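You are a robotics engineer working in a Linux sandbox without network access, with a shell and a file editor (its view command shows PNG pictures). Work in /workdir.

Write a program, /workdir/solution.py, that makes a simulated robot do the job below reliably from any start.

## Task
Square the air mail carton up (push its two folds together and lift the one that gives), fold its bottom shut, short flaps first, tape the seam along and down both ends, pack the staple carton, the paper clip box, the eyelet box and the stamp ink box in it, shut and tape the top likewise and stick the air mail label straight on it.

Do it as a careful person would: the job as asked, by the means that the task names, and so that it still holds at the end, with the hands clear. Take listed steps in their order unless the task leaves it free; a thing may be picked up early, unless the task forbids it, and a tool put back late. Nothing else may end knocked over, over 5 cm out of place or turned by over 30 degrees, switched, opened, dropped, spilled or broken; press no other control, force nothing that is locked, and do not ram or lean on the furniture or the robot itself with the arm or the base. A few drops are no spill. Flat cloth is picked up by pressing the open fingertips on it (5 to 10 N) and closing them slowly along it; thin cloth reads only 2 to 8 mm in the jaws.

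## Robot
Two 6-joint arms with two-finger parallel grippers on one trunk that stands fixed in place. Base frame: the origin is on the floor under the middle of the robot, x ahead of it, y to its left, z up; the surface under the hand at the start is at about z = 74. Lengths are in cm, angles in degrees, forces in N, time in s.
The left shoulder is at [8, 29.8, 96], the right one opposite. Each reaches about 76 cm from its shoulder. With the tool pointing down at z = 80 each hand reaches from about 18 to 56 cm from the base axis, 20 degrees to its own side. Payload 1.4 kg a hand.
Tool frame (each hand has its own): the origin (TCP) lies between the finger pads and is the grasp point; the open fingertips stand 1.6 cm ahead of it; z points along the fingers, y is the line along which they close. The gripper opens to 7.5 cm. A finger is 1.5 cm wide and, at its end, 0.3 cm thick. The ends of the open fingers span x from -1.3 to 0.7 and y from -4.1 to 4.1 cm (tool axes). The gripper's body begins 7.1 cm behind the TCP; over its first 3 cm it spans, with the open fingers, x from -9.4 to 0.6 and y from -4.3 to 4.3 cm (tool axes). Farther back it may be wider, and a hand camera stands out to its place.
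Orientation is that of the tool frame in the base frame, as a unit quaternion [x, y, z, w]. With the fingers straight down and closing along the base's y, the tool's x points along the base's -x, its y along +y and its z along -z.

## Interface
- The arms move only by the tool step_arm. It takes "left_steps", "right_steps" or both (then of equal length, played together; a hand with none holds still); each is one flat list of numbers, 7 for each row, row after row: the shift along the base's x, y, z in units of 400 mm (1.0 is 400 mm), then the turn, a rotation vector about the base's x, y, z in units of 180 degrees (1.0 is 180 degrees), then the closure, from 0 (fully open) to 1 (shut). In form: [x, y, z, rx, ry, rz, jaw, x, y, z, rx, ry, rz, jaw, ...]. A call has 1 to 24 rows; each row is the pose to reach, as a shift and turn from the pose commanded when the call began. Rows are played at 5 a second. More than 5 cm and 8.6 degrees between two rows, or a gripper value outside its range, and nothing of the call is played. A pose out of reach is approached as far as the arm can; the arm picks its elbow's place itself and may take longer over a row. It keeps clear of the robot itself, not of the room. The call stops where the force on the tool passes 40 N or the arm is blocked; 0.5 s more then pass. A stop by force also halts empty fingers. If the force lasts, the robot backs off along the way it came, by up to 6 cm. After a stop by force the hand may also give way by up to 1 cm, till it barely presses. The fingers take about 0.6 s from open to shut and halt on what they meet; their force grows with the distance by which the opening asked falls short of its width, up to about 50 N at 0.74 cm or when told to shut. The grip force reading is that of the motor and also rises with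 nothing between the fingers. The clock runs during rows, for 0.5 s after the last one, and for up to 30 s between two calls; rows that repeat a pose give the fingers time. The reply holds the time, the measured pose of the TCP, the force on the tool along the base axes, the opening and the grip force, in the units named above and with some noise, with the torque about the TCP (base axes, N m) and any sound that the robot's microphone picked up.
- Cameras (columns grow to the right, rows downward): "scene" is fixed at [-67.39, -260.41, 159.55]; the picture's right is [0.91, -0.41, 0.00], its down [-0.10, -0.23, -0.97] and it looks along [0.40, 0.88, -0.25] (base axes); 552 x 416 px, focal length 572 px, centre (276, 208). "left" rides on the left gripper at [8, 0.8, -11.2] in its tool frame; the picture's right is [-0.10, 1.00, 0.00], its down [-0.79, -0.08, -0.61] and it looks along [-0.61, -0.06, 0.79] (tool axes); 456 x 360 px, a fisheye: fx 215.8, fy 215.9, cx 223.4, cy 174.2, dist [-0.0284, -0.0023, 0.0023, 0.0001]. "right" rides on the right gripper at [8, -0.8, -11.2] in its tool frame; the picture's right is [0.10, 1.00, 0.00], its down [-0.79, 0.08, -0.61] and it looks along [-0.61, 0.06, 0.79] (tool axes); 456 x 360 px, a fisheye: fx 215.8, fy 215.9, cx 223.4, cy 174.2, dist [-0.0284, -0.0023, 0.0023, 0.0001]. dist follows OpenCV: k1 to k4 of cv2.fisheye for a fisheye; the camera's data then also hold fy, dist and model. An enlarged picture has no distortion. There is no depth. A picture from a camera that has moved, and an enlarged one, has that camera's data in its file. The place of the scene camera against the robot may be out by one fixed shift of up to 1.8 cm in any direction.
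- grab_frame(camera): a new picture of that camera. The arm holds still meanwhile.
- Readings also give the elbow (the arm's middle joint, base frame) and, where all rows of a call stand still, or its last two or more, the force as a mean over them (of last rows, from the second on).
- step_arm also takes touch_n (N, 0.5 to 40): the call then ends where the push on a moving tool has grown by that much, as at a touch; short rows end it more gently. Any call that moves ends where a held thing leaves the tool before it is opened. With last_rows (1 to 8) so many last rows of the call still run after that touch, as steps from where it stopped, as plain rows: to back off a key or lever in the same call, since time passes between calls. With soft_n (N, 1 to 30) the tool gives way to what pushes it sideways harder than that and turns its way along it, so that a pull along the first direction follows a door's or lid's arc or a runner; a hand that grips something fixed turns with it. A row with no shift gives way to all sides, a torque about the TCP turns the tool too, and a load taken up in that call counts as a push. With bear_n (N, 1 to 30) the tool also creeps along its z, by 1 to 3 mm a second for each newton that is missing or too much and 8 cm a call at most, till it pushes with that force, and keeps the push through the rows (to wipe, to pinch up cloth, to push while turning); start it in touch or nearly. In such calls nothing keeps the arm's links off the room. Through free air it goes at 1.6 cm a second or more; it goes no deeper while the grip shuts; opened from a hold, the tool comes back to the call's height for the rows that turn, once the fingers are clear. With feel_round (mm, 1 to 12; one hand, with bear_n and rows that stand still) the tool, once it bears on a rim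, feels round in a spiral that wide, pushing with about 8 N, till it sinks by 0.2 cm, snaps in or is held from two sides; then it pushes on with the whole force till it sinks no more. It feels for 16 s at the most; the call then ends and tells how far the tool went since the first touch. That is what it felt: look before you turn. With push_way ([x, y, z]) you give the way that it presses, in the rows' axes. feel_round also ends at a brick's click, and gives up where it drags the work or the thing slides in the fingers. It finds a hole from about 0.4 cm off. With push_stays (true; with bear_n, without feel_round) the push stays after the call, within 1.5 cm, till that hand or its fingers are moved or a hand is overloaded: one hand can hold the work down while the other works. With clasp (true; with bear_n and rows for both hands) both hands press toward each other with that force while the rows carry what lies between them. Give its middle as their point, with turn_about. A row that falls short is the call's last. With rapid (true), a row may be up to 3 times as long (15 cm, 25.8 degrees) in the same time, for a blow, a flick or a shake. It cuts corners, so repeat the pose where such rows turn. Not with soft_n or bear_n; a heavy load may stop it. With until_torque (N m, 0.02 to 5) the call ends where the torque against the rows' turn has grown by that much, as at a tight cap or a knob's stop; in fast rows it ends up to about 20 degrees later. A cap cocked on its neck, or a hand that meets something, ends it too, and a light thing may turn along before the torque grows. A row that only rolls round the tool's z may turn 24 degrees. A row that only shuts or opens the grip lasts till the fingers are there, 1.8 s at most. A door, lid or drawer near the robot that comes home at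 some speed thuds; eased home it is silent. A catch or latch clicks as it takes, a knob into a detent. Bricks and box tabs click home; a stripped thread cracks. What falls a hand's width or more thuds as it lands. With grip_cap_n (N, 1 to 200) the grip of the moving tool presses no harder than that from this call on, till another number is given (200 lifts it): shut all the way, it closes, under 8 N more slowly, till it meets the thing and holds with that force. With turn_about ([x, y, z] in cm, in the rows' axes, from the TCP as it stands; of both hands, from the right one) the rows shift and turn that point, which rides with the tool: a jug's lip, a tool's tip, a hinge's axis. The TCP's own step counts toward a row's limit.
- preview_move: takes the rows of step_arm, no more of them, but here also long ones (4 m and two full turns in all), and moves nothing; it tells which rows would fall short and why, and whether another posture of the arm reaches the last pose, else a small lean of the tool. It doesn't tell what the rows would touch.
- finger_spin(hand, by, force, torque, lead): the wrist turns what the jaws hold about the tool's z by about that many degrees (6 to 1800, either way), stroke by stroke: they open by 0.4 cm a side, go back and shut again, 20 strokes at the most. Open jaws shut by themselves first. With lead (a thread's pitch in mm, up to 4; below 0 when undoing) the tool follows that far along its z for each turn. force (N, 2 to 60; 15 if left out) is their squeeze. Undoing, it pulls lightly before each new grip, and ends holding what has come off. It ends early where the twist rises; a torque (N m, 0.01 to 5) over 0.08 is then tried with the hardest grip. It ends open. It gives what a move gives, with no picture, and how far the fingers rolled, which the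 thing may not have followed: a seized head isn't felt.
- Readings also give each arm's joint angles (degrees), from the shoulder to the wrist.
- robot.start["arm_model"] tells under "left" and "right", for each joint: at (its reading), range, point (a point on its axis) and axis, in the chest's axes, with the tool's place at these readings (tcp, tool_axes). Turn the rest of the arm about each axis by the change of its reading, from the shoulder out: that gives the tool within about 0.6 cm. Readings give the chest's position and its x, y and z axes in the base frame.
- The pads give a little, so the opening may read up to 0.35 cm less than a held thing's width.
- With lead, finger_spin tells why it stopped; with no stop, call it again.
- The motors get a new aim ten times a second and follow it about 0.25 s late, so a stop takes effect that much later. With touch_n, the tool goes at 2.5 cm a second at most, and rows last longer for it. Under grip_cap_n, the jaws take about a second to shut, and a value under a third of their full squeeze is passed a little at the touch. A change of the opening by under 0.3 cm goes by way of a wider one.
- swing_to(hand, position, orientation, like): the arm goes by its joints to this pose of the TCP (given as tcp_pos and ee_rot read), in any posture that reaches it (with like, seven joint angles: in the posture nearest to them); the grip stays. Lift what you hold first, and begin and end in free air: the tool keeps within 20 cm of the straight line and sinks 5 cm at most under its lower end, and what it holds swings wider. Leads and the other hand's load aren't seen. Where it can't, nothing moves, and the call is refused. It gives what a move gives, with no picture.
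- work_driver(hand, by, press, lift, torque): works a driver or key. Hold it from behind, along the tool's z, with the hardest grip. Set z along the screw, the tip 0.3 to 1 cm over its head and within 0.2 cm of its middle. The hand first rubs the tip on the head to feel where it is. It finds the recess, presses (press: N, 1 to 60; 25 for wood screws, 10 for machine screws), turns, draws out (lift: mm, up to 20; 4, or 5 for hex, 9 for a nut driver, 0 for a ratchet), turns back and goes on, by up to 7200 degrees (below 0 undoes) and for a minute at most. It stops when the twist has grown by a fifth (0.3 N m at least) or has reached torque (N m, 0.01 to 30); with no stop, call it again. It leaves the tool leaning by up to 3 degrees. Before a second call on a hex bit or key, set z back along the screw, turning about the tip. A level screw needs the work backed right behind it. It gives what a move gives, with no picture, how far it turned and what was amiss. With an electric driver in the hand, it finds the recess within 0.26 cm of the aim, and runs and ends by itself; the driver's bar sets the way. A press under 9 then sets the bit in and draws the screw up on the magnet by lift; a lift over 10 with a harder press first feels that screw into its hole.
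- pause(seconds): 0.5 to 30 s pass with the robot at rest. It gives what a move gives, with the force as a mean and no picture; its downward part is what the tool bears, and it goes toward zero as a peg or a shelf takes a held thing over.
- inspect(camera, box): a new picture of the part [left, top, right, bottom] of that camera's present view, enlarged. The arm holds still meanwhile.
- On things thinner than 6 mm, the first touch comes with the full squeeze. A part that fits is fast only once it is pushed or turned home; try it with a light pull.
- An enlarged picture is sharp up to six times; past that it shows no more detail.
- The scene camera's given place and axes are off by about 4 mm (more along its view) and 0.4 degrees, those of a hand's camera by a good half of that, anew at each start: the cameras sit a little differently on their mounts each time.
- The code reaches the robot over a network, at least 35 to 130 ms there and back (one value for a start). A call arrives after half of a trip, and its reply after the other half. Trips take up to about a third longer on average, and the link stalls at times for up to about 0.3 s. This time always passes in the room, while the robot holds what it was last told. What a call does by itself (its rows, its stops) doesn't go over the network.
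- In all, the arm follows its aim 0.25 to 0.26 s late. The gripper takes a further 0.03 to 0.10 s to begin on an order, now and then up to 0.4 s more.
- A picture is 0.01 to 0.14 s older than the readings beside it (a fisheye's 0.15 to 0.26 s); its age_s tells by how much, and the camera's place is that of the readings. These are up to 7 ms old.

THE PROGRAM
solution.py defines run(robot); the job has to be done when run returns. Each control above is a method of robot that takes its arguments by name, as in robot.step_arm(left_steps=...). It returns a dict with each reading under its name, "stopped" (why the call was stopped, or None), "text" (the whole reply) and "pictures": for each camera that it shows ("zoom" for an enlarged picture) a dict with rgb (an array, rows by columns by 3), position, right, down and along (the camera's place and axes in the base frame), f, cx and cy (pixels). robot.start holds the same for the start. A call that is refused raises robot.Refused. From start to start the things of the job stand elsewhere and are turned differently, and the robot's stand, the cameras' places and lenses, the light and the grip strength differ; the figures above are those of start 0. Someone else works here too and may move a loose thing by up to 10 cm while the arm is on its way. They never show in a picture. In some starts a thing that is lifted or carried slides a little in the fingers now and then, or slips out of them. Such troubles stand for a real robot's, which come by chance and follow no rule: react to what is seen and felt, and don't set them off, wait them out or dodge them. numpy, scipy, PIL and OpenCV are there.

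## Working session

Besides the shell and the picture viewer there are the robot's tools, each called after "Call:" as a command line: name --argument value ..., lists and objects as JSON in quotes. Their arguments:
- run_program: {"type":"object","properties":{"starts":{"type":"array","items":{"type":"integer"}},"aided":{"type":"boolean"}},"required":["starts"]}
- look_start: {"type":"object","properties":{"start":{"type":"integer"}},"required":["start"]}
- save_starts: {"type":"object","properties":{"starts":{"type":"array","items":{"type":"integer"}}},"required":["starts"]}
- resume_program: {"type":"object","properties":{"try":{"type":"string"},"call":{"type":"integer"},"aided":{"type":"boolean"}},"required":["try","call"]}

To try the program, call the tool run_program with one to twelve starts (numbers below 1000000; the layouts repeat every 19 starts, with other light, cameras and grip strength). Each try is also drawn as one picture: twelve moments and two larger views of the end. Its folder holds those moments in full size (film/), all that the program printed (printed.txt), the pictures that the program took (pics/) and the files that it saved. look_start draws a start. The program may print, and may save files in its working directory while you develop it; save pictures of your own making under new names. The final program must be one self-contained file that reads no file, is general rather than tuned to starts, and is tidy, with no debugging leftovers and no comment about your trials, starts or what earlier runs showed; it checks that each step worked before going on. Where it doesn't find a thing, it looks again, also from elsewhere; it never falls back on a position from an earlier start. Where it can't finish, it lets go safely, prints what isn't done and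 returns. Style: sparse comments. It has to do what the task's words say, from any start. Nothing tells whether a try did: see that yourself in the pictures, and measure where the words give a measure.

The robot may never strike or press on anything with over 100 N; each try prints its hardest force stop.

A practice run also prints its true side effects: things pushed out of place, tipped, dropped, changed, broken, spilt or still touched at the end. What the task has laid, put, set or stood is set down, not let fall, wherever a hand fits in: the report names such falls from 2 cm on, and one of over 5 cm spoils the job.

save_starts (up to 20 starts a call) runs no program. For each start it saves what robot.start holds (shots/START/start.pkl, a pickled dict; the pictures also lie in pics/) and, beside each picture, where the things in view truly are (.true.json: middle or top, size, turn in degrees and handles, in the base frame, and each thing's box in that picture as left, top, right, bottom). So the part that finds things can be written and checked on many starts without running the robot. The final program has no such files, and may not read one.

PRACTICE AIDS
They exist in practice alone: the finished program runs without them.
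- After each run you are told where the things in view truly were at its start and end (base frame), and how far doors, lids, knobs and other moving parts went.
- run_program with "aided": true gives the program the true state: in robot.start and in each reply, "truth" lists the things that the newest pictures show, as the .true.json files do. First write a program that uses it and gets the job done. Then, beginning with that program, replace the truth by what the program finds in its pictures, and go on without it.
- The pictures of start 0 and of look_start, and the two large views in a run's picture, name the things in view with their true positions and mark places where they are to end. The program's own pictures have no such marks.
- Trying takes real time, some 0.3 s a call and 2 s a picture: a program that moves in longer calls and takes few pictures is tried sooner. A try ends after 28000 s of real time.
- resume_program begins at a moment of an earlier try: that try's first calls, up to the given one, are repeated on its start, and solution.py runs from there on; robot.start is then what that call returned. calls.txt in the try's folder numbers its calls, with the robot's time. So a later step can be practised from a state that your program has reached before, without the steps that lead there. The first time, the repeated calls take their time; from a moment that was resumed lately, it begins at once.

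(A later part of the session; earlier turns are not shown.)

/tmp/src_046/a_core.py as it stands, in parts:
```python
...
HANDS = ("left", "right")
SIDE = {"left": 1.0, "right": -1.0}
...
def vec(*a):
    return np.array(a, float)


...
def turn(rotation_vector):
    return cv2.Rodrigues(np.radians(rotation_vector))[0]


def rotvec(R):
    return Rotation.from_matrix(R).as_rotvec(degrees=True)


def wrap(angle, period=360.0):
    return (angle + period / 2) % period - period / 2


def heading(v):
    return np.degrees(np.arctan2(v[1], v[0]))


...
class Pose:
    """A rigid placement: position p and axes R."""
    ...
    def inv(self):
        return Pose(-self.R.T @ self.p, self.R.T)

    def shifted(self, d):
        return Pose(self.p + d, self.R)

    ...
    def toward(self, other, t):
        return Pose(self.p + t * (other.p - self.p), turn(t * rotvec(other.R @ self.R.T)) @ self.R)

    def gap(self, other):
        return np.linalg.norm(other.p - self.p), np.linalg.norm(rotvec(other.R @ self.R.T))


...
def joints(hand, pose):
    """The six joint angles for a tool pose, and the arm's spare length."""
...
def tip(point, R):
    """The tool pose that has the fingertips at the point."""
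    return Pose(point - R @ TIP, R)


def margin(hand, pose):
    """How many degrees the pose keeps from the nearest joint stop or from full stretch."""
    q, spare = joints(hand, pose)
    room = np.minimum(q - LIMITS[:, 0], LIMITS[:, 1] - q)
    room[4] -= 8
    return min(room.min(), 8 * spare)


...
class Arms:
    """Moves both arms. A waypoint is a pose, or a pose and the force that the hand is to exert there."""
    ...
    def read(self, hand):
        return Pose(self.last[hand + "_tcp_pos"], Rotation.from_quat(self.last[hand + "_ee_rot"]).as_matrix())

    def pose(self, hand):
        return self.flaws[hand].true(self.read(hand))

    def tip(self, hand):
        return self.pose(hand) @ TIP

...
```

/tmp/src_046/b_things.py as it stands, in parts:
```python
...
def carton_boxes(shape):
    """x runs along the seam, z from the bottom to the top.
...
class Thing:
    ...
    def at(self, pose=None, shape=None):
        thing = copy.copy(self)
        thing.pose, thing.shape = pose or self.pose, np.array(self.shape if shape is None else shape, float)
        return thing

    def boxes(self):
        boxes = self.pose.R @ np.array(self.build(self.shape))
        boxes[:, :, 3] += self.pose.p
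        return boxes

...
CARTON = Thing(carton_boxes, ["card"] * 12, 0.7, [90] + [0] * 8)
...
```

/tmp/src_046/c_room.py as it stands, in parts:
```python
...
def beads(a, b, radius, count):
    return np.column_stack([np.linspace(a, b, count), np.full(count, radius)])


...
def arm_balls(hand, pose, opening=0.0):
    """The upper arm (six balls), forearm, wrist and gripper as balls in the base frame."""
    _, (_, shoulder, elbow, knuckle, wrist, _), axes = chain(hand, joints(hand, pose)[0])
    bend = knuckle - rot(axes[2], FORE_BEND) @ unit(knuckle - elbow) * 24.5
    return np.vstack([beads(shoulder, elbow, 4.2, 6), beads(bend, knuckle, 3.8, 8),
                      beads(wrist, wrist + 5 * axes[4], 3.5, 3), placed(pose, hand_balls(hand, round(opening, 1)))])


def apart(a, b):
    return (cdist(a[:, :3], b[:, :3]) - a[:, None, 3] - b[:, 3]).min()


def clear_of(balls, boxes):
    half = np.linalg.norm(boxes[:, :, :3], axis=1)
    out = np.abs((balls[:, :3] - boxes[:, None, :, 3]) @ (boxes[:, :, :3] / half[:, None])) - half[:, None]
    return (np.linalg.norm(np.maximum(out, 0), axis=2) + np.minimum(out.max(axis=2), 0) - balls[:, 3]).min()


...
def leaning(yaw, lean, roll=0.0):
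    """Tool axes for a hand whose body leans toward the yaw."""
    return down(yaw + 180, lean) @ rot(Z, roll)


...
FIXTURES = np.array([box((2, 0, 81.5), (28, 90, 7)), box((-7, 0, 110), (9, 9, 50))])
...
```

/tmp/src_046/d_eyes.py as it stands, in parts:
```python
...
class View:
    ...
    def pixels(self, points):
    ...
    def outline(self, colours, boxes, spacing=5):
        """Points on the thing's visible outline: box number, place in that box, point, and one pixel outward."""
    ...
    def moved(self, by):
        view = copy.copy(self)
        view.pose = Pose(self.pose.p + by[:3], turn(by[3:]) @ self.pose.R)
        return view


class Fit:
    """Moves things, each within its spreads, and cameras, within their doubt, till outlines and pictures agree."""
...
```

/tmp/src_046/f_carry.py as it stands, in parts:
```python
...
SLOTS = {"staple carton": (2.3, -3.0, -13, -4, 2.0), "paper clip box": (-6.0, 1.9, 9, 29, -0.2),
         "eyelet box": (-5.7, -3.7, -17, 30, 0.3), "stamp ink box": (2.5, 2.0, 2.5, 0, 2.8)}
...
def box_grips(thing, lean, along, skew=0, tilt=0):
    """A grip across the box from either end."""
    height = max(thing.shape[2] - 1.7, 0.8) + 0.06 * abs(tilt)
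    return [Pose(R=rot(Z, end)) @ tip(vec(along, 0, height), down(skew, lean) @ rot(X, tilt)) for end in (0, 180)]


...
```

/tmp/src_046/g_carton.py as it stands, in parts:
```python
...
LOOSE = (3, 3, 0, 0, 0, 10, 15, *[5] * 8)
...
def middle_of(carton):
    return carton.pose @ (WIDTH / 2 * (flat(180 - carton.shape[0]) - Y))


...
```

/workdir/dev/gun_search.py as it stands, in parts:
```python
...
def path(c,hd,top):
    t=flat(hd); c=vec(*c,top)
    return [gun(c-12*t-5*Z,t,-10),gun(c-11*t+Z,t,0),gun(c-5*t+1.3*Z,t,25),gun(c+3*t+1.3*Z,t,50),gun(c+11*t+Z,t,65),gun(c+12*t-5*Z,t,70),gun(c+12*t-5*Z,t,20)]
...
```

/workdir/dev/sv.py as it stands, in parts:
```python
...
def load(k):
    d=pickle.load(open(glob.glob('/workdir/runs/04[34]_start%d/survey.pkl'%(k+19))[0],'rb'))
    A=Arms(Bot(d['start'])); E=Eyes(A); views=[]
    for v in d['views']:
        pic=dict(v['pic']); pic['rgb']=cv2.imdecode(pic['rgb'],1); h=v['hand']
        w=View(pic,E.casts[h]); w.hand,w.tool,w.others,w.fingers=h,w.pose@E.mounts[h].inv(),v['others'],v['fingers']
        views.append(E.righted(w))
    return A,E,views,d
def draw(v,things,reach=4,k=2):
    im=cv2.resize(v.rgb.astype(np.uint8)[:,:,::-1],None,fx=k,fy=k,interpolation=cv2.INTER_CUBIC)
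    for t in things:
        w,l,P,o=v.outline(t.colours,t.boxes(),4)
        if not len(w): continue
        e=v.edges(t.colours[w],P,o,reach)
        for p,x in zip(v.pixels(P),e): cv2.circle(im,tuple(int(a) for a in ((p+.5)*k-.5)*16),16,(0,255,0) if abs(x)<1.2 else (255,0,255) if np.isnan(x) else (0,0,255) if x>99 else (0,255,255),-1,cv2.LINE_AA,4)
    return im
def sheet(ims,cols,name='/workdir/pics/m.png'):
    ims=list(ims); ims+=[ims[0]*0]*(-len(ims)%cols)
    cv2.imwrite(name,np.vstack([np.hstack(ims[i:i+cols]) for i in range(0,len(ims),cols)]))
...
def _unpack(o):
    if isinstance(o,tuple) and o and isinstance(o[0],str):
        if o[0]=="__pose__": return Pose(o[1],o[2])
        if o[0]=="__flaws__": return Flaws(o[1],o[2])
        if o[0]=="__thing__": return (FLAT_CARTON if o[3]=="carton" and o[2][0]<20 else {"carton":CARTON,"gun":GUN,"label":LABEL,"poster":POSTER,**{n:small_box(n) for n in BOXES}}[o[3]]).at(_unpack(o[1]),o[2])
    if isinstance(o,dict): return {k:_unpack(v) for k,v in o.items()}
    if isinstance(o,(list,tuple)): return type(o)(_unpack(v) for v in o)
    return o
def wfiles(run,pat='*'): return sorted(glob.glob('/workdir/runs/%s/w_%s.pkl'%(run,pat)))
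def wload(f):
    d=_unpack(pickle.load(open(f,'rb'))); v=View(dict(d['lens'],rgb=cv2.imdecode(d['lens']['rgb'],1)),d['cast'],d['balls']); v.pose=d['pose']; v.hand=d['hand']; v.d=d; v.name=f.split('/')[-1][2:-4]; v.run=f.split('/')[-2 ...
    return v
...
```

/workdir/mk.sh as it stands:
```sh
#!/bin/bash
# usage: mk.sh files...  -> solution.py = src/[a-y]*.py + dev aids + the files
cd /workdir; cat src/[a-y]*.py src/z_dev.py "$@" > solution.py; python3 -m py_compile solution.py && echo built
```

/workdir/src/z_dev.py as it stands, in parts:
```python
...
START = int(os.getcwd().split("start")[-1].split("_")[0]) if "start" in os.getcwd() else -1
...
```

View /workdir/pics/m.png

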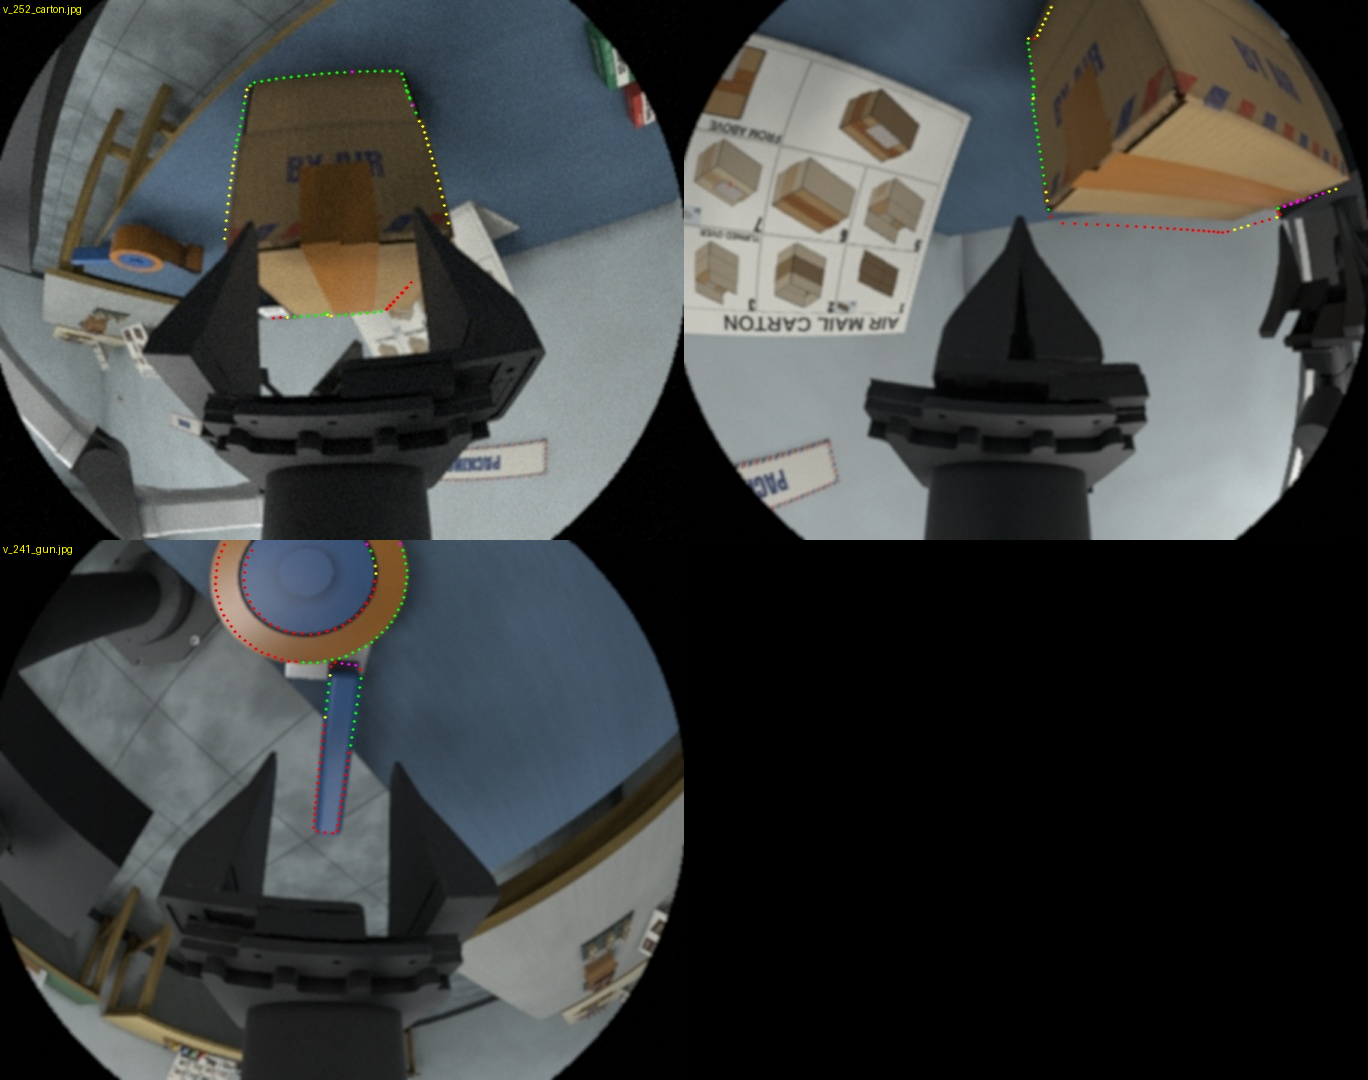

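```bash
cd /workdir && cat > dev/bench1.py <<'EOF'
"""groups of saved views -> (prior, truth) for the carton"""
exec(open('/workdir/dev/sv.py').read())
import re,os
def true_carton(T,last):
    last.update(T)
    names=[w+s for w in ("front","left","back","right") for s in (" wall"," bottom flap"," top flap")]
    if "left wall" not in last: return None
    shape=[last["left wall"]["now"]]+[last.get(w+s,{}).get("now",0) for s in (" bottom flap"," top flap") for w in ("front","left","back","right")]
    mine,seen=[],[]
    for n,b in zip(names,carton_boxes(shape)):
        if n in T and "centre" in T[n]: mine.append(b[:,3]); seen.append(T[n]["centre"])
    if len(mine)<4: return None
    mine,seen=np.array(mine),np.array(seen,float)
    R=Rotation.align_vectors(seen-seen.mean(0),mine-mine.mean(0))[0].as_matrix()
    return CARTON.at(Pose(seen.mean(0)-R@mine.mean(0),R),shape)
def groups(run,who):
    out=[]; last={}; prev=None
    for f in wfiles(run):
        m=re.match(r'w_(\d+)_(.*)_([lr])\.pkl',os.path.basename(f)); n,c=int(m[1]),m[2]
        v=wload(f) if c in who else None
        T=v.d['truth'] if v else pickle.load(open(f,'rb'))['truth']
        t=true_carton(T,last)
        if v:
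            if prev==(n-1,c) and m[3]=='r' and out: out[-1][0].append(v); out[-1][2]=t or out[-1][2]
            else: out.append([[v],v.d['things']['carton'],t])
        prev=(n,c)
    return out
def err(a,t):
    return np.linalg.norm((middle_of(a)-middle_of(t))[:2]), wrap(heading(a.pose.R[:,0])-heading(t.pose.R[:,0]),180)
RUNS=[os.path.basename(p) for p in sorted(glob.glob('/workdir/runs/046_*'))]
EOF
ls runs/046_*/w_* | sed 's/.*w_[0-9]*_//; s/_[lr].pkl//' | sort | uniq -c
cat > /tmp/t1.py <<'EOF'
exec(open('/workdir/dev/bench1.py').read())
rows=[]
for run in RUNS:
    for V,prior,t in groups(run,('herd','turn_over','fold_short','fold_long','put_in','lay_tape','spy_seek')):
        if t is None or prior.shape[0]<20: continue
        if max(np.abs(prior.shape-t.shape)[1:])>25:
            s=np.where(np.abs(prior.shape-t.shape)>25,t.shape,prior.shape); prior=prior.at(shape=s)
        s='%s %-16s p%.1f/%3.0f'%(run[-2:],V[0].name,*err(prior,t))
        r=[]
        for spread,reaches in ((LOOSE,(20,14,9,6,4,3)),(LOOSE,(8,6,4,3)),((3,3,0,0,0,10,4,*[4]*8),(20,14,9,6,4,3))):
            f=Fit([prior],[spread],V,reaches); e=err(f.thing,t); s+=' | %.2f/%3d %.1f %4.1f'%(f.share,f.count,*e); r.append((f.share,*np.abs(e)))
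        rows.append(r)
        if min(x[0] for x in r)<.72 or max(x[1] for x in r)>.8 or max(x[2] for x in r)>2.5: print(s)
rows=np.array(rows); print(len(rows)); print(np.median(rows,axis=0)); print(np.percentile(rows,90,axis=0))
EOF
time python3 /tmp/t1.py
```

```text
     60 check_flaps
      2 draw_near
     20 fold_long
     20 fold_short
     80 herd
     20 lay_gun
     32 lay_label
     20 lay_tape
     12 open_flat
     36 put_in
     20 seat_in_hand
      5 seek_box
     36 slide_flat
     70 spy_seek
     13 stage_box
      8 stick_label
     36 take_box
     20 take_gun
      4 take_label
     32 turn_over
38 107_turn_over_l  p0.3/ -0 | 0.72/109 0.1  0.5 | 0.72/112 0.2  0.2 | 0.71/108 0.3  0.1
38 246_put_in_l     p0.1/ -0 | 0.72/ 86 0.1 -0.5 | 0.71/ 85 0.1 -0.5 | 0.69/ 83 0.1 -0.1
38 255_put_in_l     p0.1/ -0 | 0.69/106 0.1 -0.7 | 0.74/102 0.4  0.1 | 0.73/109 0.1 -0.2
38 316_put_in_l     p0.2/ -0 | 0.71/ 89 0.2  0.3 | 0.70/ 87 0.2  0.4 | 0.72/ 90 0.2  0.3
38 375_lay_tape_l   p0.3/  1 | 0.71/ 85 0.5  0.1 | 0.71/ 85 0.5 -0.7 | 0.71/ 85 0.5 -0.4
38 418_herd_l       p0.7/  2 | 0.70/143 0.2 -0.1 | 0.69/142 0.2 -0.2 | 0.71/145 0.2 -0.1
39 089_turn_over_l  p0.2/ -0 | 0.64/106 0.4  1.3 | 0.64/104 0.4  0.9 | 0.63/103 0.4  1.2
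39 202_turn_over_l  p0.2/ -0 | 0.72/129 0.2  0.2 | 0.73/123 0.3  0.2 | 0.73/124 0.3  0.2
39 221_put_in_l     p0.1/ -0 | 0.66/ 80 0.2 -0.1 | 0.67/ 81 0.1 -0.6 | 0.67/ 80 0.1 -0.5
39 230_put_in_l     p0.2/  0 | 0.64/ 96 0.2 -0.4 | 0.66/ 92 0.3 -0.1 | 0.65/ 90 0.3 -0.3
39 281_put_in_l     p0.5/  0 | 0.68/ 84 0.1 -0.0 | 0.66/ 81 0.6 -0.2 | 0.69/ 86 0.1 -0.2
39 377_herd_l       p0.6/  3 | 0.66/138 0.0  0.1 | 0.68/142 0.0  0.3 | 0.69/142 0.0  0.2
42 231_put_in_l     p0.0/  0 | 0.69/ 75 0.2 -0.7 | 0.69/ 82 0.2  0.0 | 0.72/ 79 0.2 -0.8
42 240_put_in_l     p0.3/ -1 | 0.70/107 0.3 -0.4 | 0.70/ 89 0.3 -0.7 | 0.69/ 90 0.1 -0.6
42 261_put_in_l     p0.5/  0 | 0.71/ 72 0.3 -0.5 | 0.71/ 71 0.3 -0.5 | 0.70/ 71 0.4 -0.3
42 303_put_in_l     p0.2/  0 | 0.72/ 88 0.1  0.2 | 0.72/ 89 0.2  0.1 | 0.72/ 88 0.2 -0.4
42 400_herd_l       p0.3/  3 | 0.71/141 0.1  0.6 | 0.71/143 0.1  0.5 | 0.72/142 0.1  0.6
44 099_turn_over_l  p0.3/ -0 | 0.60/128 0.3  0.3 | 0.60/129 0.3  0.3 | 0.59/125 0.3  0.4
44 242_put_in_l     p0.0/ -0 | 0.67/ 88 0.6  0.2 | 0.70/ 95 0.6  0.3 | 0.72/ 94 0.6  0.1
44 258_put_in_l     p0.6/ -1 | 0.70/ 81 0.4  0.5 | 0.72/ 82 0.5  0.8 | 0.70/ 81 0.6  0.7
47 251_herd_l       p0.2/ -1 | 0.72/122 1.9 -9.1 | 0.72/124 1.9 -9.4 | 0.75/129 1.8 -8.7
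47 254_herd_l       p1.8/ -9 | 0.68/143 1.0  1.4 | 0.46/ 88 0.3 -2.3 | 0.69/144 1.0  1.2
54 253_put_in_l     p0.2/ -0 | 0.69/ 82 0.1 -0.1 | 0.69/ 74 0.2 -0.7 | 0.71/ 81 0.5 -0.5
54 259_put_in_l     p0.0/ -0 | 0.77/101 0.5 -0.1 | 0.76/ 99 0.5  0.2 | 0.70/ 96 0.1  0.1
54 275_put_in_l     p0.7/  1 | 0.73/ 73 1.5  0.7 | 0.76/ 78 0.6  0.7 | 0.74/ 79 0.8  0.3
54 286_put_in_l     p0.7/  1 | 0.85/ 73 0.8  0.7 | 0.88/ 76 0.8  0.6 | 0.86/ 74 0.8  0.7
54 292_put_in_l     p0.8/  1 | 0.76/ 78 1.0  1.1 | 0.77/ 79 1.0  1.0 | 0.77/ 79 1.0  1.0
54 301_put_in_l     p0.8/  1 | 0.76/104 0.8  0.6 | 0.75/100 0.7  0.6 | 0.73/ 99 0.7  0.6
54 307_put_in_l     p0.5/  1 | 0.68/ 87 0.7  0.7 | 0.71/ 89 0.7  0.3 | 0.75/102 0.9  0.4
167
[[0.83 0.22 0.29]
 [0.82 0.23 0.27]
 [0.82 0.23 0.27]]
[[0.91 0.48 0.69]
 [0.9  0.48 0.67]
 [0.91 0.51 0.67]]
real	0m22.386s
user	0m22.088s
sys	0m0.207s
```

```bash
cd /workdir && cat > /tmp/t2.py <<'EOF'
exec(open('/workdir/dev/bench1.py').read())
G=groups('046_start47',('herd',))
ims=[]
for V,prior,t in G[-3:]:
    print(V[0].name, t.pose.p, heading(t.pose.R[:,0]), t.shape)
    for v in V:
        h=v.hand; print(h, joints(h,v.d['hands'][h]), v.d['hands'][h].p)
        ims.append(draw(v,[t],reach=10,k=1))
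        f=Fit([t],[(0,)*6],[v],doubt=np.diag(vec(.7,.7,.7,3,3,3)**2)); print('   twist',f.twists,f.share)
sheet(ims,2)
EOF
python3 /tmp/t2.py
```

```text
192_herd_l [42.68  1.36 86.13] 142.98687568310436 [87.3 51.6 90.9 52.7 92.8  0.1  0.   1.5  0. ]
left (array([-34.81, -12.31, 128.18,  31.28,  87.65,   4.41]), np.float64(23.64719475702077)) [30.75 12.37 93.94]
   twist [-0.02 -0.21  0.26  0.56 -0.21 -0.28] 0.6132075471698113
right (array([ 16.18,  41.72,  62.32,  49.05, 122.77, -30.92]), np.float64(4.563000370814798)) [53.63 -8.79 93.72]
   twist [ 0.53  0.85 -0.02 -0.67  0.58  0.14] 0.8507462686567164
251_herd_l [44.12  1.31 86.13] 147.51624609537217 [87.3 90.2 90.8 90.4 92.8 -0.1  0.   1.2  0. ]
left (array([-40.28,  -7.94, 124.08,  32.39,  94.03,  -5.86]), np.float64(22.116159584012873)) [30.72  9.99 93.96]
   twist [-0.21 -0.48  0.25  0.56 -0.01  1.09] 0.7032967032967034
right (array([ 15.64,  53.64,  40.09,  63.09, 126.39, -39.44]), np.float64(1.3563845905550806)) [55.76 -8.16 94.07]
   twist [ 0.57  0.12  0.62  1.76 -2.94 -0.81] 0.9642857142857143
254_herd_l [44.12  1.31 86.13] 147.51624609537217 [87.3 90.2 90.8 90.4 92.8 -0.1  0.   1.2  0. ]
left (array([-37.69,  -7.87, 124.94,  30.64,  88.46,   3.14]), np.float64(22.43465536573132)) [31.24 10.24 93.69]
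   twist [ 0.07 -0.08 -0.04  0.18 -0.17 -0.45] 0.8409090909090909
right (array([ 13.4 ,  39.94,  64.94,  48.4 , 123.23, -32.89]), np.float64(5.060461416207737)) [ 54.   -11.26  93.88]
   twist [-0.53  0.05 -1.49 -0.53  2.49  0.89] 0.8090909090909091
```

View /workdir/pics/m.png

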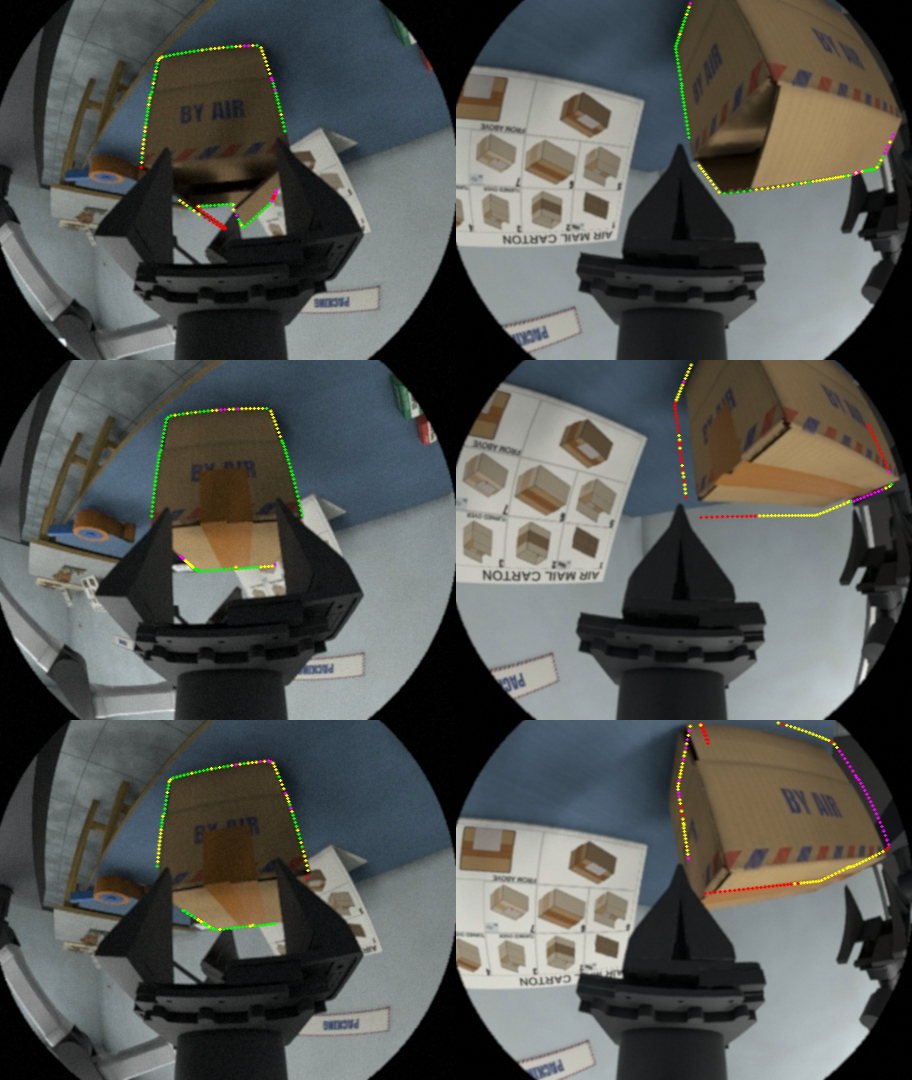

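```bash
cd /workdir && cat > /tmp/t3.py <<'EOF'
exec(open('/workdir/dev/bench1.py').read())
rows=[]
for run in RUNS:
    for V,prior,t in groups(run,('herd','turn_over','fold_short','fold_long','put_in','lay_tape','check_flaps')):
        if t is None or t.shape[0]<20: continue
        for v in V:
            h=v.hand; q,spare=joints(h,v.d['hands'][h])
            f=Fit([t],[(0,)*6],[v],doubt=np.diag(vec(.5,.5,.5,3,3,3)**2))
            w,l,P,o=v.outline(t.colours,t.boxes())
            if len(P)<10: continue
            px=np.linalg.norm(v.pixels(P)-v.moved(f.twists).pixels(P),axis=1).mean()
            rows.append((px,run[-2:],v.name,spare,q,f.twists,f.share))
rows.sort(key=lambda r:-r[0])
print(len(rows),np.percentile([r[0] for r in rows],[50,75,90,97]))
for r in rows[:14]: print('%.1f %s %-18s spare %.1f'%r[:4],np.round(r[4]),r[5],'%.2f'%r[6])
print()
for r in sorted(rows,key=lambda r:r[3])[:12]: print('%.1f %s %-18s spare %.1f'%r[:4],np.round(r[4]),r[5],'%.2f'%r[6])
EOF
python3 /tmp/t3.py; sed -n 249,258p runs/046_start47/calls.txt | cut -c1-250
```

```text
268 [1.66 2.54 3.67 5.53]
14.1 47 252_herd_r         spare 1.4 [ 16.  54.  40.  63. 126. -39.] [ 0.34  0.02  0.37  2.33 -3.32 -1.18] 0.95
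14.0 47 255_herd_r         spare 5.1 [ 13.  40.  65.  48. 123. -33.] [-0.46  0.25 -1.12 -1.27  2.86  0.79] 0.82
7.9 42 261_put_in_l       spare 5.5 [-40.  33.  67.  59.  70.  51.] [-0.05  0.31  0.19  1.83 -1.5  -0.37] 0.53
7.4 44 161_lay_tape_l     spare 25.6 [-49. -12. 133.  20.  97.  -9.] [ 0.28 -0.15  0.23 -0.58 -0.85 -0.12] 0.80
6.6 54 362_lay_tape_l     spare 25.4 [-34.   7. 133.   2.  85.   6.] [ 0.33 -0.1   0.17 -0.67 -0.63 -0.52] 0.73
6.0 39 113_fold_long_r    spare 4.9 [ 27.  33.  64.  33. 128. -12.] [ 0.23  0.67  0.04 -1.44 -0.24 -0.68] 0.79
5.8 54 139_fold_long_r    spare 5.0 [ 28.  32.  64.  34. 127. -12.] [ 0.32  0.7   0.2  -1.61  0.16 -0.65] 0.88
5.6 54 181_lay_tape_l     spare 22.0 [-39.  -1. 124.  18.  91.  -2.] [ 0.2  -0.24  0.18 -0.03 -0.83 -0.01] 0.90
5.5 54 320_fold_long_r    spare 8.5 [ 28.  33.  81.  17. 126. -11.] [ 0.21  0.6   0.2  -1.45 -0.06 -0.81] 0.90
5.5 38 375_lay_tape_l     spare 25.6 [-36.   6. 133.   2.  86.   5.] [-0.08 -0.52  0.   -0.56 -0.51  0.6 ] 0.67
5.3 47 175_fold_long_r    spare 3.6 [ 26.  38.  57.  38. 128. -14.] [ 0.34  0.82  0.21 -1.29  0.12 -0.25] 0.87
5.3 39 294_fold_long_r    spare 8.7 [ 27.  32.  81.  19. 129. -14.] [ 0.03  0.58  0.14 -1.51 -0.37 -0.97] 0.85
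5.2 42 358_lay_tape_l     spare 25.8 [-35.   6. 134.   2.  84.   6.] [ 0.15  0.07  0.1  -0.25 -0.89  0.16] 0.70
4.9 38 127_fold_long_r    spare 5.3 [ 27.  32.  66.  33. 127. -12.] [ 0.2   0.52  0.09 -0.86 -0.05 -0.73] 0.75

3.7 39 181_herd_r         spare 0.8 [ 17.  56.  34.  66. 126. -39.] [ 0.16  0.02 -0.18 -0.25 -0.12 -0.5 ] 0.85
3.9 54 213_herd_r         spare 0.9 [ 17.  56.  36.  65. 126. -39.] [ 0.22  0.1  -0.16 -0.23  0.15 -0.66] 0.96
14.1 47 252_herd_r         spare 1.4 [ 16.  54.  40.  63. 126. -39.] [ 0.34  0.02  0.37  2.33 -3.32 -1.18] 0.95
2.4 42 190_herd_r         spare 1.7 [ 16.  51.  43.  61. 125. -37.] [ 0.05  0.18 -0.13 -0.12  0.2  -0.65] 0.96
4.1 38 205_herd_r         spare 1.9 [ 16.  51.  45.  60. 126. -37.] [ 0.24  0.1  -0.1   0.01  0.01 -0.71] 0.94
5.3 47 175_fold_long_r    spare 3.6 [ 26.  38.  57.  38. 128. -14.] [ 0.34  0.82  0.21 -1.29  0.12 -0.25] 0.87
3.5 39 258_put_in_l       spare 4.4 [-39.  35.  61.  59.  69.  52.] [ 0.22 -0.17  0.01  0.08 -0.73 -0.38] 0.66
2.4 38 288_put_in_l       spare 4.4 [-39.  35.  62.  59.  70.  52.] [ 0.18 -0.34 -0.11  0.04  0.17 -0.03] 0.73
2.6 47 193_herd_r         spare 4.6 [ 16.  42.  62.  49. 123. -31.] [ 0.18  0.49 -0.22 -0.02  0.34 -0.34] 0.86
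3.7 38 297_put_in_l       spare 4.6 [-39.  35.  62.  59.  70.  51.] [ 0.05 -0.69 -0.01  0.44 -0.04 -0.1 ] 0.69
2.3 38 267_put_in_l       spare 4.7 [-40.  35.  63.  60.  70.  50.] [ 0.11 -0.36 -0.08  0.19  0.06  0.16] 0.72
3.2 42 282_put_in_l       spare 4.7 [-39.  34.  63.  59.  69.  52.] [ 0.09 -0.63  0.14  0.89 -0.31 -0.06] 0.69
249 453.3 s inspect
250 456.3 s step_arm
251 456.4 s grab_frame
252 456.5 s grab_frame
253 458.0 s step_arm
254 458.2 s grab_frame
255 458.3 s grab_frame
```

```bash
cd /workdir && cat > /tmp/t4.py <<'EOF'
exec(open('/workdir/dev/bench1.py').read())
for run in RUNS:
    for h in 'lr':
        D=[(os.path.basename(f),_unpack(pickle.load(open(f,'rb')))) for f in wfiles(run,'*_'+h)]
        rel=[d['hands'][d['hand']].inv()@d['pose'] for n,d in D]
        m=Pose(np.median([r.p for r in rel],axis=0),turn(np.median([rotvec(r.R@rel[0].R.T) for r in rel],axis=0))@rel[0].R)
        g=np.array([m.gap(r) for r in rel])
        print(run,h,np.percentile(g[:,1],[50,90]),[(D[i][0][2:-6],np.round(g[i],2).tolist()) for i in np.argsort(-g[:,1])[:4]])
EOF
python3 /tmp/t4.py
```

```text
046_start38 l [0.09 0.14] [('319_fold_short', [0.03, 0.2]), ('258_take_box', [0.13, 0.19]), ('088_open_flat', [0.13, 0.18]), ('044_take_box', [0.08, 0.17])]
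046_start38 r [0.1  0.19] [('403_lay_gun', [0.04, 0.25]), ('137_herd', [0.07, 0.25]), ('364_seat_in_hand', [0.03, 0.22]), ('108_turn_over', [0.01, 0.2])]
046_start39 l [0.09 0.15] [('122_herd', [0.11, 0.26]), ('044_take_box', [0.12, 0.18]), ('241_put_in', [0.06, 0.18]), ('192_turn_over', [0.18, 0.17])]
046_start39 r [0.09 0.14] [('416_stick_label', [0.05, 0.25]), ('071_open_flat', [0.15, 0.21]), ('041_lay_gun', [0.04, 0.17]), ('134_take_gun', [0.02, 0.16])]
046_start42 l [0.07 0.12] [('201_turn_over', [0.23, 0.23]), ('056_stage_box', [0.08, 0.16]), ('092_spy_seek', [0.07, 0.13]), ('322_check_flaps', [0.05, 0.12])]
046_start42 r [0.09 0.14] [('404_take_label', [0.09, 0.21]), ('067_open_flat', [0.03, 0.2]), ('064_slide_flat', [0.05, 0.17]), ('326_herd', [0.05, 0.16])]
046_start44 l [0.08 0.13] [('214_spy_seek', [0.0, 0.16]), ('283_seek_box', [0.02, 0.15]), ('058_take_box', [0.12, 0.14]), ('277_take_box', [0.07, 0.13])]
046_start44 r [0.06 0.1 ] [('120_check_flaps', [0.1, 0.37]), ('225_spy_seek', [0.07, 0.2]), ('041_lay_gun', [0.02, 0.1]), ('114_fold_short', [0.07, 0.1])]
046_start47 l [0.07 0.16] [('162_spy_seek', [0.06, 0.3]), ('117_slide_flat', [0.04, 0.24]), ('171_check_flaps', [0.03, 0.18]), ('096_stage_box', [0.11, 0.16])]
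046_start47 r [0.09 0.16] [('255_herd', [0.66, 1.47]), ('252_herd', [0.13, 0.41]), ('134_slide_flat', [0.06, 0.19]), ('029_take_gun', [0.08, 0.14])]
046_start54 l [0.07 0.13] [('070_stage_box', [0.08, 0.26]), ('119_turn_over', [0.24, 0.19]), ('076_draw_near', [0.06, 0.18]), ('220_herd', [0.09, 0.15])]
046_start54 r [0.09 0.15] [('235_turn_over', [0.02, 0.24]), ('384_lay_gun', [0.02, 0.2]), ('206_spy_seek', [0.03, 0.2]), ('387_spy_seek', [0.04, 0.19])]
```

```bash
cd /workdir && cat > /tmp/t5.py <<'EOF'
exec(open('/workdir/dev/sv.py').read())
v=wload(wfiles('046_start44','277*')[0]); T=v.d['things']; t=T['eyelet box']; print(t.pose.p,heading(t.pose.R[:,0]))
hand=v.d['hands']['left']; print(hand.p,joints('left',hand))
for g in box_grips(t,*SLOTS['eyelet box'][3:]):
  for z in (7,5,2.5,0):
    p=(t.pose@g).shifted(z*Z); q,sp=joints('left',p); B=arm_balls('left',p,6.8)
    H=B[17:]
    print(z,np.round(q),'margin %.0f'%margin('left',p),'beam %.1f'%clear_of(B[6:],FIXTURES),'cam',H[0,:3],'hand-upper %.1f hand-fore %.1f cam-fore %.1f wrist-upper %.1f'%(apart(H,B[:6]),apart(H[6:],B[6:13]),apart(H[:6],B[6:14]),apart(B[14:17],B[:6])), 'hand-base %.1f'%apart(B[6:],beads((6,30,85),(6,30,96),4.5,4)))
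EOF
python3 /tmp/t5.py; grep -h "robot's body" -r runs/0*/log.txt | cut -c1-160 | sort | uniq -c | head -20; ls runs/046_start44/film
```

```text
[28.69 34.79 74.  ] 102.95401111801634
[28.51 35.31 83.38] (array([ 24.28,   4.52, 135.67,  46.04,  60.62, 102.34]), np.float64(26.5396014434686))
7 [  -1.    6.  135.   48.  119. -106.] margin 12 beam 7.8 cam [31.05 20.98 89.44] hand-upper 11.1 hand-fore 2.9 cam-fore 9.0 wrist-upper 13.7 hand-base 12.1
5 [  -1.    9.  137.   42.  119. -106.] margin 12 beam 7.0 cam [31.05 20.98 87.44] hand-upper 11.6 hand-fore 3.1 cam-fore 9.0 wrist-upper 13.6 hand-base 12.1
2.5 [  -1.   13.  139.   36.  119. -106.] margin 12 beam 6.1 cam [31.05 20.98 84.94] hand-upper 12.6 hand-fore 3.2 cam-fore 9.0 wrist-upper 13.7 hand-base 12.1
0 [  -1.   19.  140.   29.  119. -106.] margin 12 beam 5.6 cam [31.05 20.98 82.44] hand-upper 13.8 hand-fore 3.4 cam-fore 9.0 wrist-upper 14.0 hand-base 12.1
7 [ 25.   5. 135.  46.  61. 103.] margin 15 beam 6.6 cam [26.34 48.6  89.44] hand-upper 11.2 hand-fore 2.9 cam-fore 9.0 wrist-upper 13.6 hand-base 12.2
5 [ 25.   8. 137.  41.  61. 103.] margin 15 beam 5.9 cam [26.34 48.6  87.44] hand-upper 11.8 hand-fore 3.1 cam-fore 9.0 wrist-upper 13.5 hand-base 12.1
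2.5 [ 25.  13. 140.  34.  61. 103.] margin 15 beam 5.6 cam [26.34 48.6  84.94] hand-upper 12.7 hand-fore 3.3 cam-fore 9.0 wrist-upper 13.6 hand-base 12.1
0 [ 25.  18. 141.  27.  61. 103.] margin 15 beam 5.6 cam [26.34 48.6  82.44] hand-upper 13.9 hand-fore 3.4 cam-fore 9.0 wrist-upper 13.9 hand-base 12.2
      1    [124 step_arm] left hand out of reach, approached as far as the arm can: row 14 (row 14: the arm would meet the robot's body; short by 1.1 cm and 6.0 degrees
      1    [126 step_arm] left hand out of reach, approached as far as the arm can: row 13 (row 13: the arm would meet the robot's body; short by 1.4 cm and 7.0 degrees
      1    [158 step_arm] left hand out of reach, approached as far as the arm can: row 1 (row 1: the arm would meet the robot's body; short by 0.7 cm and 4.0 degrees)
      1    [164 step_arm] left hand out of reach, approached as far as the arm can: row 3 (row 3: the arm would meet the robot's body; short by 1.2 cm and 1.0 degrees)
      1    [165 step_arm] left hand out of reach, approached as far as the arm can: row 1 (row 1: the arm would meet the robot's body; short by 0.6 cm and 2.0 degrees)
      1    [167 step_arm] left hand out of reach, approached as far as the arm can: row 1 (row 1: the arm would meet the robot's body; short by 1.3 cm and 5.0 degrees)
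      1    [229 step_arm] right hand out of reach, approached as far as the arm can: row 2 (row 2: the arm would meet the robot's body; short by 0.9 cm and 3.0 degrees)
      1    [233 step_arm] right hand out of reach, approached as far as the arm can: row 1 (row 1: the arm would meet the robot's body; short by 1.0 cm and 4.0 degrees)
      1    [235 step_arm] right hand out of reach, approached as far as the arm can: row 1 (row 1: the arm would meet the robot's body; short by 0.9 cm and 4.0 degrees)
      1    [236 step_arm] right hand out of reach, approached as far as the arm can: row 1 (row 1: the arm would meet the robot's body; short by 0.9 cm and 3.0 degrees)
      1    [238 step_arm] right hand out of reach, approached as far as the arm can: row 1 (row 1: the arm would meet the robot's body; short by 0.8 cm and 3.0 degrees)
      1    [239 step_arm] right hand out of reach, approached as far as the arm can: row 1 (row 1: the arm would meet the robot's body; short by 0.8 cm and 3.0 degrees)
      1    [242 step_arm] right hand out of reach, approached as far as the arm can: row 1 (row 1: the arm would meet the robot's body; short by 0.8 cm and 3.0 degrees)
      1    [262] left hand out of reach, approached as far as the arm can: row 11 (row 11: the arm would meet the robot's body; short by 0.3 cm and 8.0 degrees)
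      1    [265] left hand out of reach, approached as far as the arm can: row 1 (row 1: the arm would meet the robot's body; short by 0.2 cm and 8.0 degrees)
      1    [269 step_arm] left hand out of reach, approached as far as the arm can: row 2 (row 2: the arm would meet the robot's body; short by 1.5 cm and 0.0 degrees)
      1    [270] left hand out of reach, approached as far as the arm can: row 10 (row 10: the arm would meet the robot's body; short by 0.1 cm and 7.0 degrees)
      1    [278] left hand out of reach, approached as far as the arm can: row 10 (row 10: the arm would meet the robot's body; short by 0.2 cm and 7.0 degrees)
      1    [286] left hand out of reach, approached as far as the arm can: row 11 (row 11: the arm would meet the robot's body; short by 0.2 cm and 7.0 degrees)
      1    [289] left hand out of reach, approached as far as the arm can: row 1 (row 1: the arm would meet the robot's body; short by 0.2 cm and 8.0 degrees)
00_0s.png
01_29s.png
02_59s.png
03_83s.png
04_109s.png
05_141s.png
06_179s.png
07_235s.png
08_299s.png
09_369s.png
10_461s.png
11_550s.png
```

```bash
cd /workdir && cat > dev/e30.py <<'EOF'
def run(robot):
    A = Arms(robot); dice = np.random.default_rng(START); out = []
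    def sample(h):
        while True:
            p = tip(vec(dice.uniform(18, 40), SIDE[h] * dice.uniform(5, 58), dice.uniform(75, 92)), leaning(dice.uniform(-180, 180), dice.uniform(0, 50), dice.uniform(-180, 180)))
            if margin(h, p) > 8 and clear_of(arm_balls(h, p, 7.5)[6:], FIXTURES) > -1 and joints(h, p)[0][2] > 105 and A.read(h).gap(p)[1] < 170: return p
    for i in range(350):
        P = {h: sample(h) for h in HANDS}
        steps = {h + "_steps": [float(v) for t in (0.5, 1) for q in [A.read(h).toward(P[h], t)] for v in (*(q.p - A.read(h).p) / 40, *rotvec(q.R @ A.read(h).R.T) / 180, 0)] for h in HANDS}
        for h in HANDS:
            try:
                r = robot.preview_move(**{h + "_steps": steps[h + "_steps"]}); text = r["text"]
            except robot.Refused as e:
                text = "REFUSED " + str(e)
            out.append((h, P[h].p, P[h].R, text))
    pickle.dump(out, open("prev.pkl", "wb"))
EOF
./mk.sh dev/e30.py
```

```text
built
```

Call:
run_program --starts '[3,4]' --aided true

```text
start 3: the program ran to its end; ended at 53 s after 700 calls; force stops 0; side effects: none; picture: runs/047_start3/film.png
truly, at the start (base frame, cm): staple carton middle [55.9, 44.6, 75.5], turned -71.0 degrees; air mail carton inside top [51.3, 5.8, 81.3], turned -138.0 degrees; paper clip box middle [34.8, 41.2, 75.2], turned -31.0 degrees; eyelet box middle [31.6, 26.9, 75.4], turned 94.0 degrees; stamp ink box middle [63.4, 28.2, 75.7], turned -180.0 degrees; air mail label middle [58.5, -50.0, 81.5], turned -90.0 degrees; air mail carton right bottom flap middle [35.7, -3.0, 74.4], turned to -0.0 degrees (shut 90.0, open 0.0); air mail carton back bottom flap middle [38.1, -0.4, 75.1], turned to 0.0 degrees (shut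 90.0, open 0.0); air mail carton right wall middle [41.2, -9.2, 74.4], turned to 2.0 degrees (shut 90.0, open 0.0); air mail carton back wall middle [43.8, -6.9, 75.1], turned to 178.0 degrees (shut 90.0, open 0.0); air mail carton right top flap middle [46.7, -15.3, 74.4], turned to -0.0 degrees (shut 90.0, open 0.0); air mail carton back top flap middle [49.6, -13.3, 75.1], turned to 0.0 degrees (shut 90.0, open 0.0); air mail carton front bottom flap middle [48.5, 8.9, 74.2], turned to 0.0 degrees (shut 90.0, open 0.0); air mail carton left bottom flap middle [51.4, 10.9, 74.8], turned to 0.0 degrees (shut 90.0, open 0.0); air mail carton left wall middle [56.9, 4.8, 74.8], turned to 2.0 degrees (shut 90.0, open 0.0); air mail carton front top flap middle [60.0, -4.0, 74.2], turned to 0.0 degrees (shut 90.0, open 0.0)
truly, at the end (base frame, cm): staple carton middle [55.9, 44.6, 75.5], turned -71.0 degrees; air mail carton inside top [51.3, 5.8, 81.3], turned -138.0 degrees; paper clip box middle [34.8, 41.2, 75.2], turned -31.0 degrees; eyelet box middle [31.6, 26.9, 75.4], turned 94.0 degrees; stamp ink box middle [63.4, 28.2, 75.7], turned -180.0 degrees; air mail label middle [58.5, -50.0, 81.5], turned -90.0 degrees; air mail carton right bottom flap middle [35.7, -3.0, 74.4], turned to -0.0 degrees (shut 90.0, open 0.0); air mail carton back bottom flap middle [38.1, -0.4, 75.1], turned to 0.0 degrees (shut 90.0, open 0.0); air mail carton right wall middle [41.2, -9.2, 74.4], turned to 2.0 degrees (shut 90.0, open 0.0); air mail carton back wall middle [43.8, -6.9, 75.1], turned to 178.0 degrees (shut 90.0, open 0.0); air mail carton right top flap middle [46.7, -15.3, 74.4], turned to -0.0 degrees (shut 90.0, open 0.0); air mail carton back top flap middle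 [49.6, -13.3, 75.1], turned to 0.0 degrees (shut 90.0, open 0.0); air mail carton front bottom flap middle [48.5, 8.9, 74.2], turned to 0.0 degrees (shut 90.0, open 0.0); air mail carton left bottom flap middle [51.4, 10.9, 74.8], turned to 0.0 degrees (shut 90.0, open 0.0); air mail carton left wall middle [56.9, 4.8, 74.8], turned to 2.0 degrees (shut 90.0, open 0.0); air mail carton front top flap middle [60.0, -4.0, 74.2], turned to 0.0 degrees (shut 90.0, open 0.0)
truly, parts that move: air mail carton right bottom flap turns from 90 (shut) to 0 (open) degrees: -0 at the start, -0 to -0 on the way, -0 at the end; air mail carton back bottom flap turns from 90 (shut) to 0 (open) degrees: 0 at the start, 0 to 0 on the way, 0 at the end; air mail carton right wall turns from 90 (shut) to 0 (open) degrees: 2 at the start, 2 to 2 on the way, 2 at the end; air mail carton back wall turns from 90 (shut) to 0 (open) degrees: 178 at the start, 178 to 178 on the way, 178 at the end; air mail carton right top flap turns from 90 (shut) to 0 (open) degrees: -0 at the start, -0 to -0 on the way, -0 at the end; air mail carton back top flap turns from 90 (shut) to 0 (open) degrees: 0 at the start, 0 to 0 on the way, 0 at the end; air mail carton front bottom flap turns from 90 (shut) to 0 (open) degrees: 0 at the start, 0 to 0 on the way, 0 at the end; air mail carton left bottom flap turns from 90 (shut) to 0 (open) degrees: 0 at the start, 0 to 0 on the way, 0 at the end

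start 4: the program ran to its end; ended at 52 s after 700 calls; force stops 0; side effects: none; picture: runs/047_start4/film.png
truly, at the start (base frame, cm): staple carton middle [28.8, 49.4, 75.5], turned -51.0 degrees; air mail carton inside top [35.5, 17.0, 81.3], turned -90.0 degrees; paper clip box middle [38.0, 52.9, 75.2], turned 113.0 degrees; eyelet box middle [51.8, 34.5, 75.4], turned 41.0 degrees; stamp ink box middle [52.1, 46.6, 75.7], turned -137.0 degrees; air mail label middle [53.5, -35.0, 81.5], turned -90.0 degrees; air mail carton back bottom flap middle [31.4, 3.0, 75.1], turned to 0.0 degrees (shut 90.0, open 0.0); air mail carton right bottom flap middle [31.8, -0.5, 74.4], turned to -0.0 degrees (shut 90.0, open 0.0); air mail carton back wall middle [40.0, 3.0, 75.1], turned to 178.0 degrees (shut 90.0, open 0.0); air mail carton front bottom flap middle [31.4, 17.0, 74.2], turned to 0.0 degrees (shut 90.0, open 0.0); air mail carton right wall middle [40.0, -0.5, 74.4], turned to 2.0 degrees (shut 90.0, open 0.0); air mail carton left bottom flap middle [31.8, 20.5, 74.8], turned to 0.0 degrees (shut 90.0, open 0.0); air mail carton left wall middle [40.0, 20.5, 74.8], turned to 2.0 degrees (shut 90.0, open 0.0); air mail carton back top flap middle [48.6, 3.0, 75.1], turned to 0.0 degrees (shut 90.0, open 0.0); air mail carton front top flap middle [48.6, 17.0, 74.2], turned to 0.0 degrees (shut 90.0, open 0.0); air mail carton left top flap middle [48.2, 20.5, 74.8], turned to 0.0 degrees (shut 90.0, open 0.0)
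truly, at the end (base frame, cm): staple carton middle [28.8, 49.4, 75.5], turned -51.0 degrees; air mail carton inside top [35.5, 17.0, 81.3], turned -90.0 degrees; paper clip box middle [38.0, 52.9, 75.2], turned 113.0 degrees; eyelet box middle [51.8, 34.5, 75.4], turned 41.0 degrees; stamp ink box middle [52.1, 46.6, 75.7], turned -137.0 degrees; air mail label middle [53.5, -35.0, 81.5], turned -90.0 degrees; air mail carton back bottom flap middle [31.4, 3.0, 75.1], turned to 0.0 degrees (shut 90.0, open 0.0); air mail carton right bottom flap middle [31.8, -0.5, 74.4], turned to -0.0 degrees (shut 90.0, open 0.0); air mail carton back wall middle [40.0, 3.0, 75.1], turned to 178.0 degrees (shut 90.0, open 0.0); air mail carton front bottom flap middle [31.4, 17.0, 74.2], turned to 0.0 degrees (shut 90.0, open 0.0); air mail carton right wall middle [40.0, -0.5, 74.4], turned to 2.0 degrees (shut 90.0, open 0.0); air mail carton left bottom flap middle [31.8, 20.5, 74.8], turned to 0.0 degrees (shut 90.0, open 0.0); air mail carton left wall middle [40.0, 20.5, 74.8], turned to 2.0 degrees (shut 90.0, open 0.0); air mail carton back top flap middle [48.6, 3.0, 75.1], turned to 0.0 degrees (shut 90.0, open 0.0); air mail carton front top flap middle [48.6, 17.0, 74.2], turned to 0.0 degrees (shut 90.0, open 0.0); air mail carton left top flap middle [48.2, 20.5, 74.8], turned to 0.0 degrees (shut 90.0, open 0.0)
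truly, parts that move: air mail carton back bottom flap turns from 90 (shut) to 0 (open) degrees: 0 at the start, 0 to 0 on the way, 0 at the end; air mail carton right bottom flap turns from 90 (shut) to 0 (open) degrees: -0 at the start, -0 to -0 on the way, -0 at the end; air mail carton back wall turns from 90 (shut) to 0 (open) degrees: 178 at the start, 178 to 178 on the way, 178 at the end; air mail carton front bottom flap turns from 90 (shut) to 0 (open) degrees: 0 at the start, 0 to 0 on the way, 0 at the end; air mail carton right wall turns from 90 (shut) to 0 (open) degrees: 2 at the start, 2 to 2 on the way, 2 at the end; air mail carton left bottom flap turns from 90 (shut) to 0 (open) degrees: 0 at the start, 0 to 0 on the way, 0 at the end; air mail carton left wall turns from 90 (shut) to 0 (open) degrees: 2 at the start, 2 to 2 on the way, 2 at the end; air mail carton back top flap turns from 90 (shut) to 0 (open) degrees: 0 at the start, 0 to 0 on the way, 0 at the end
```

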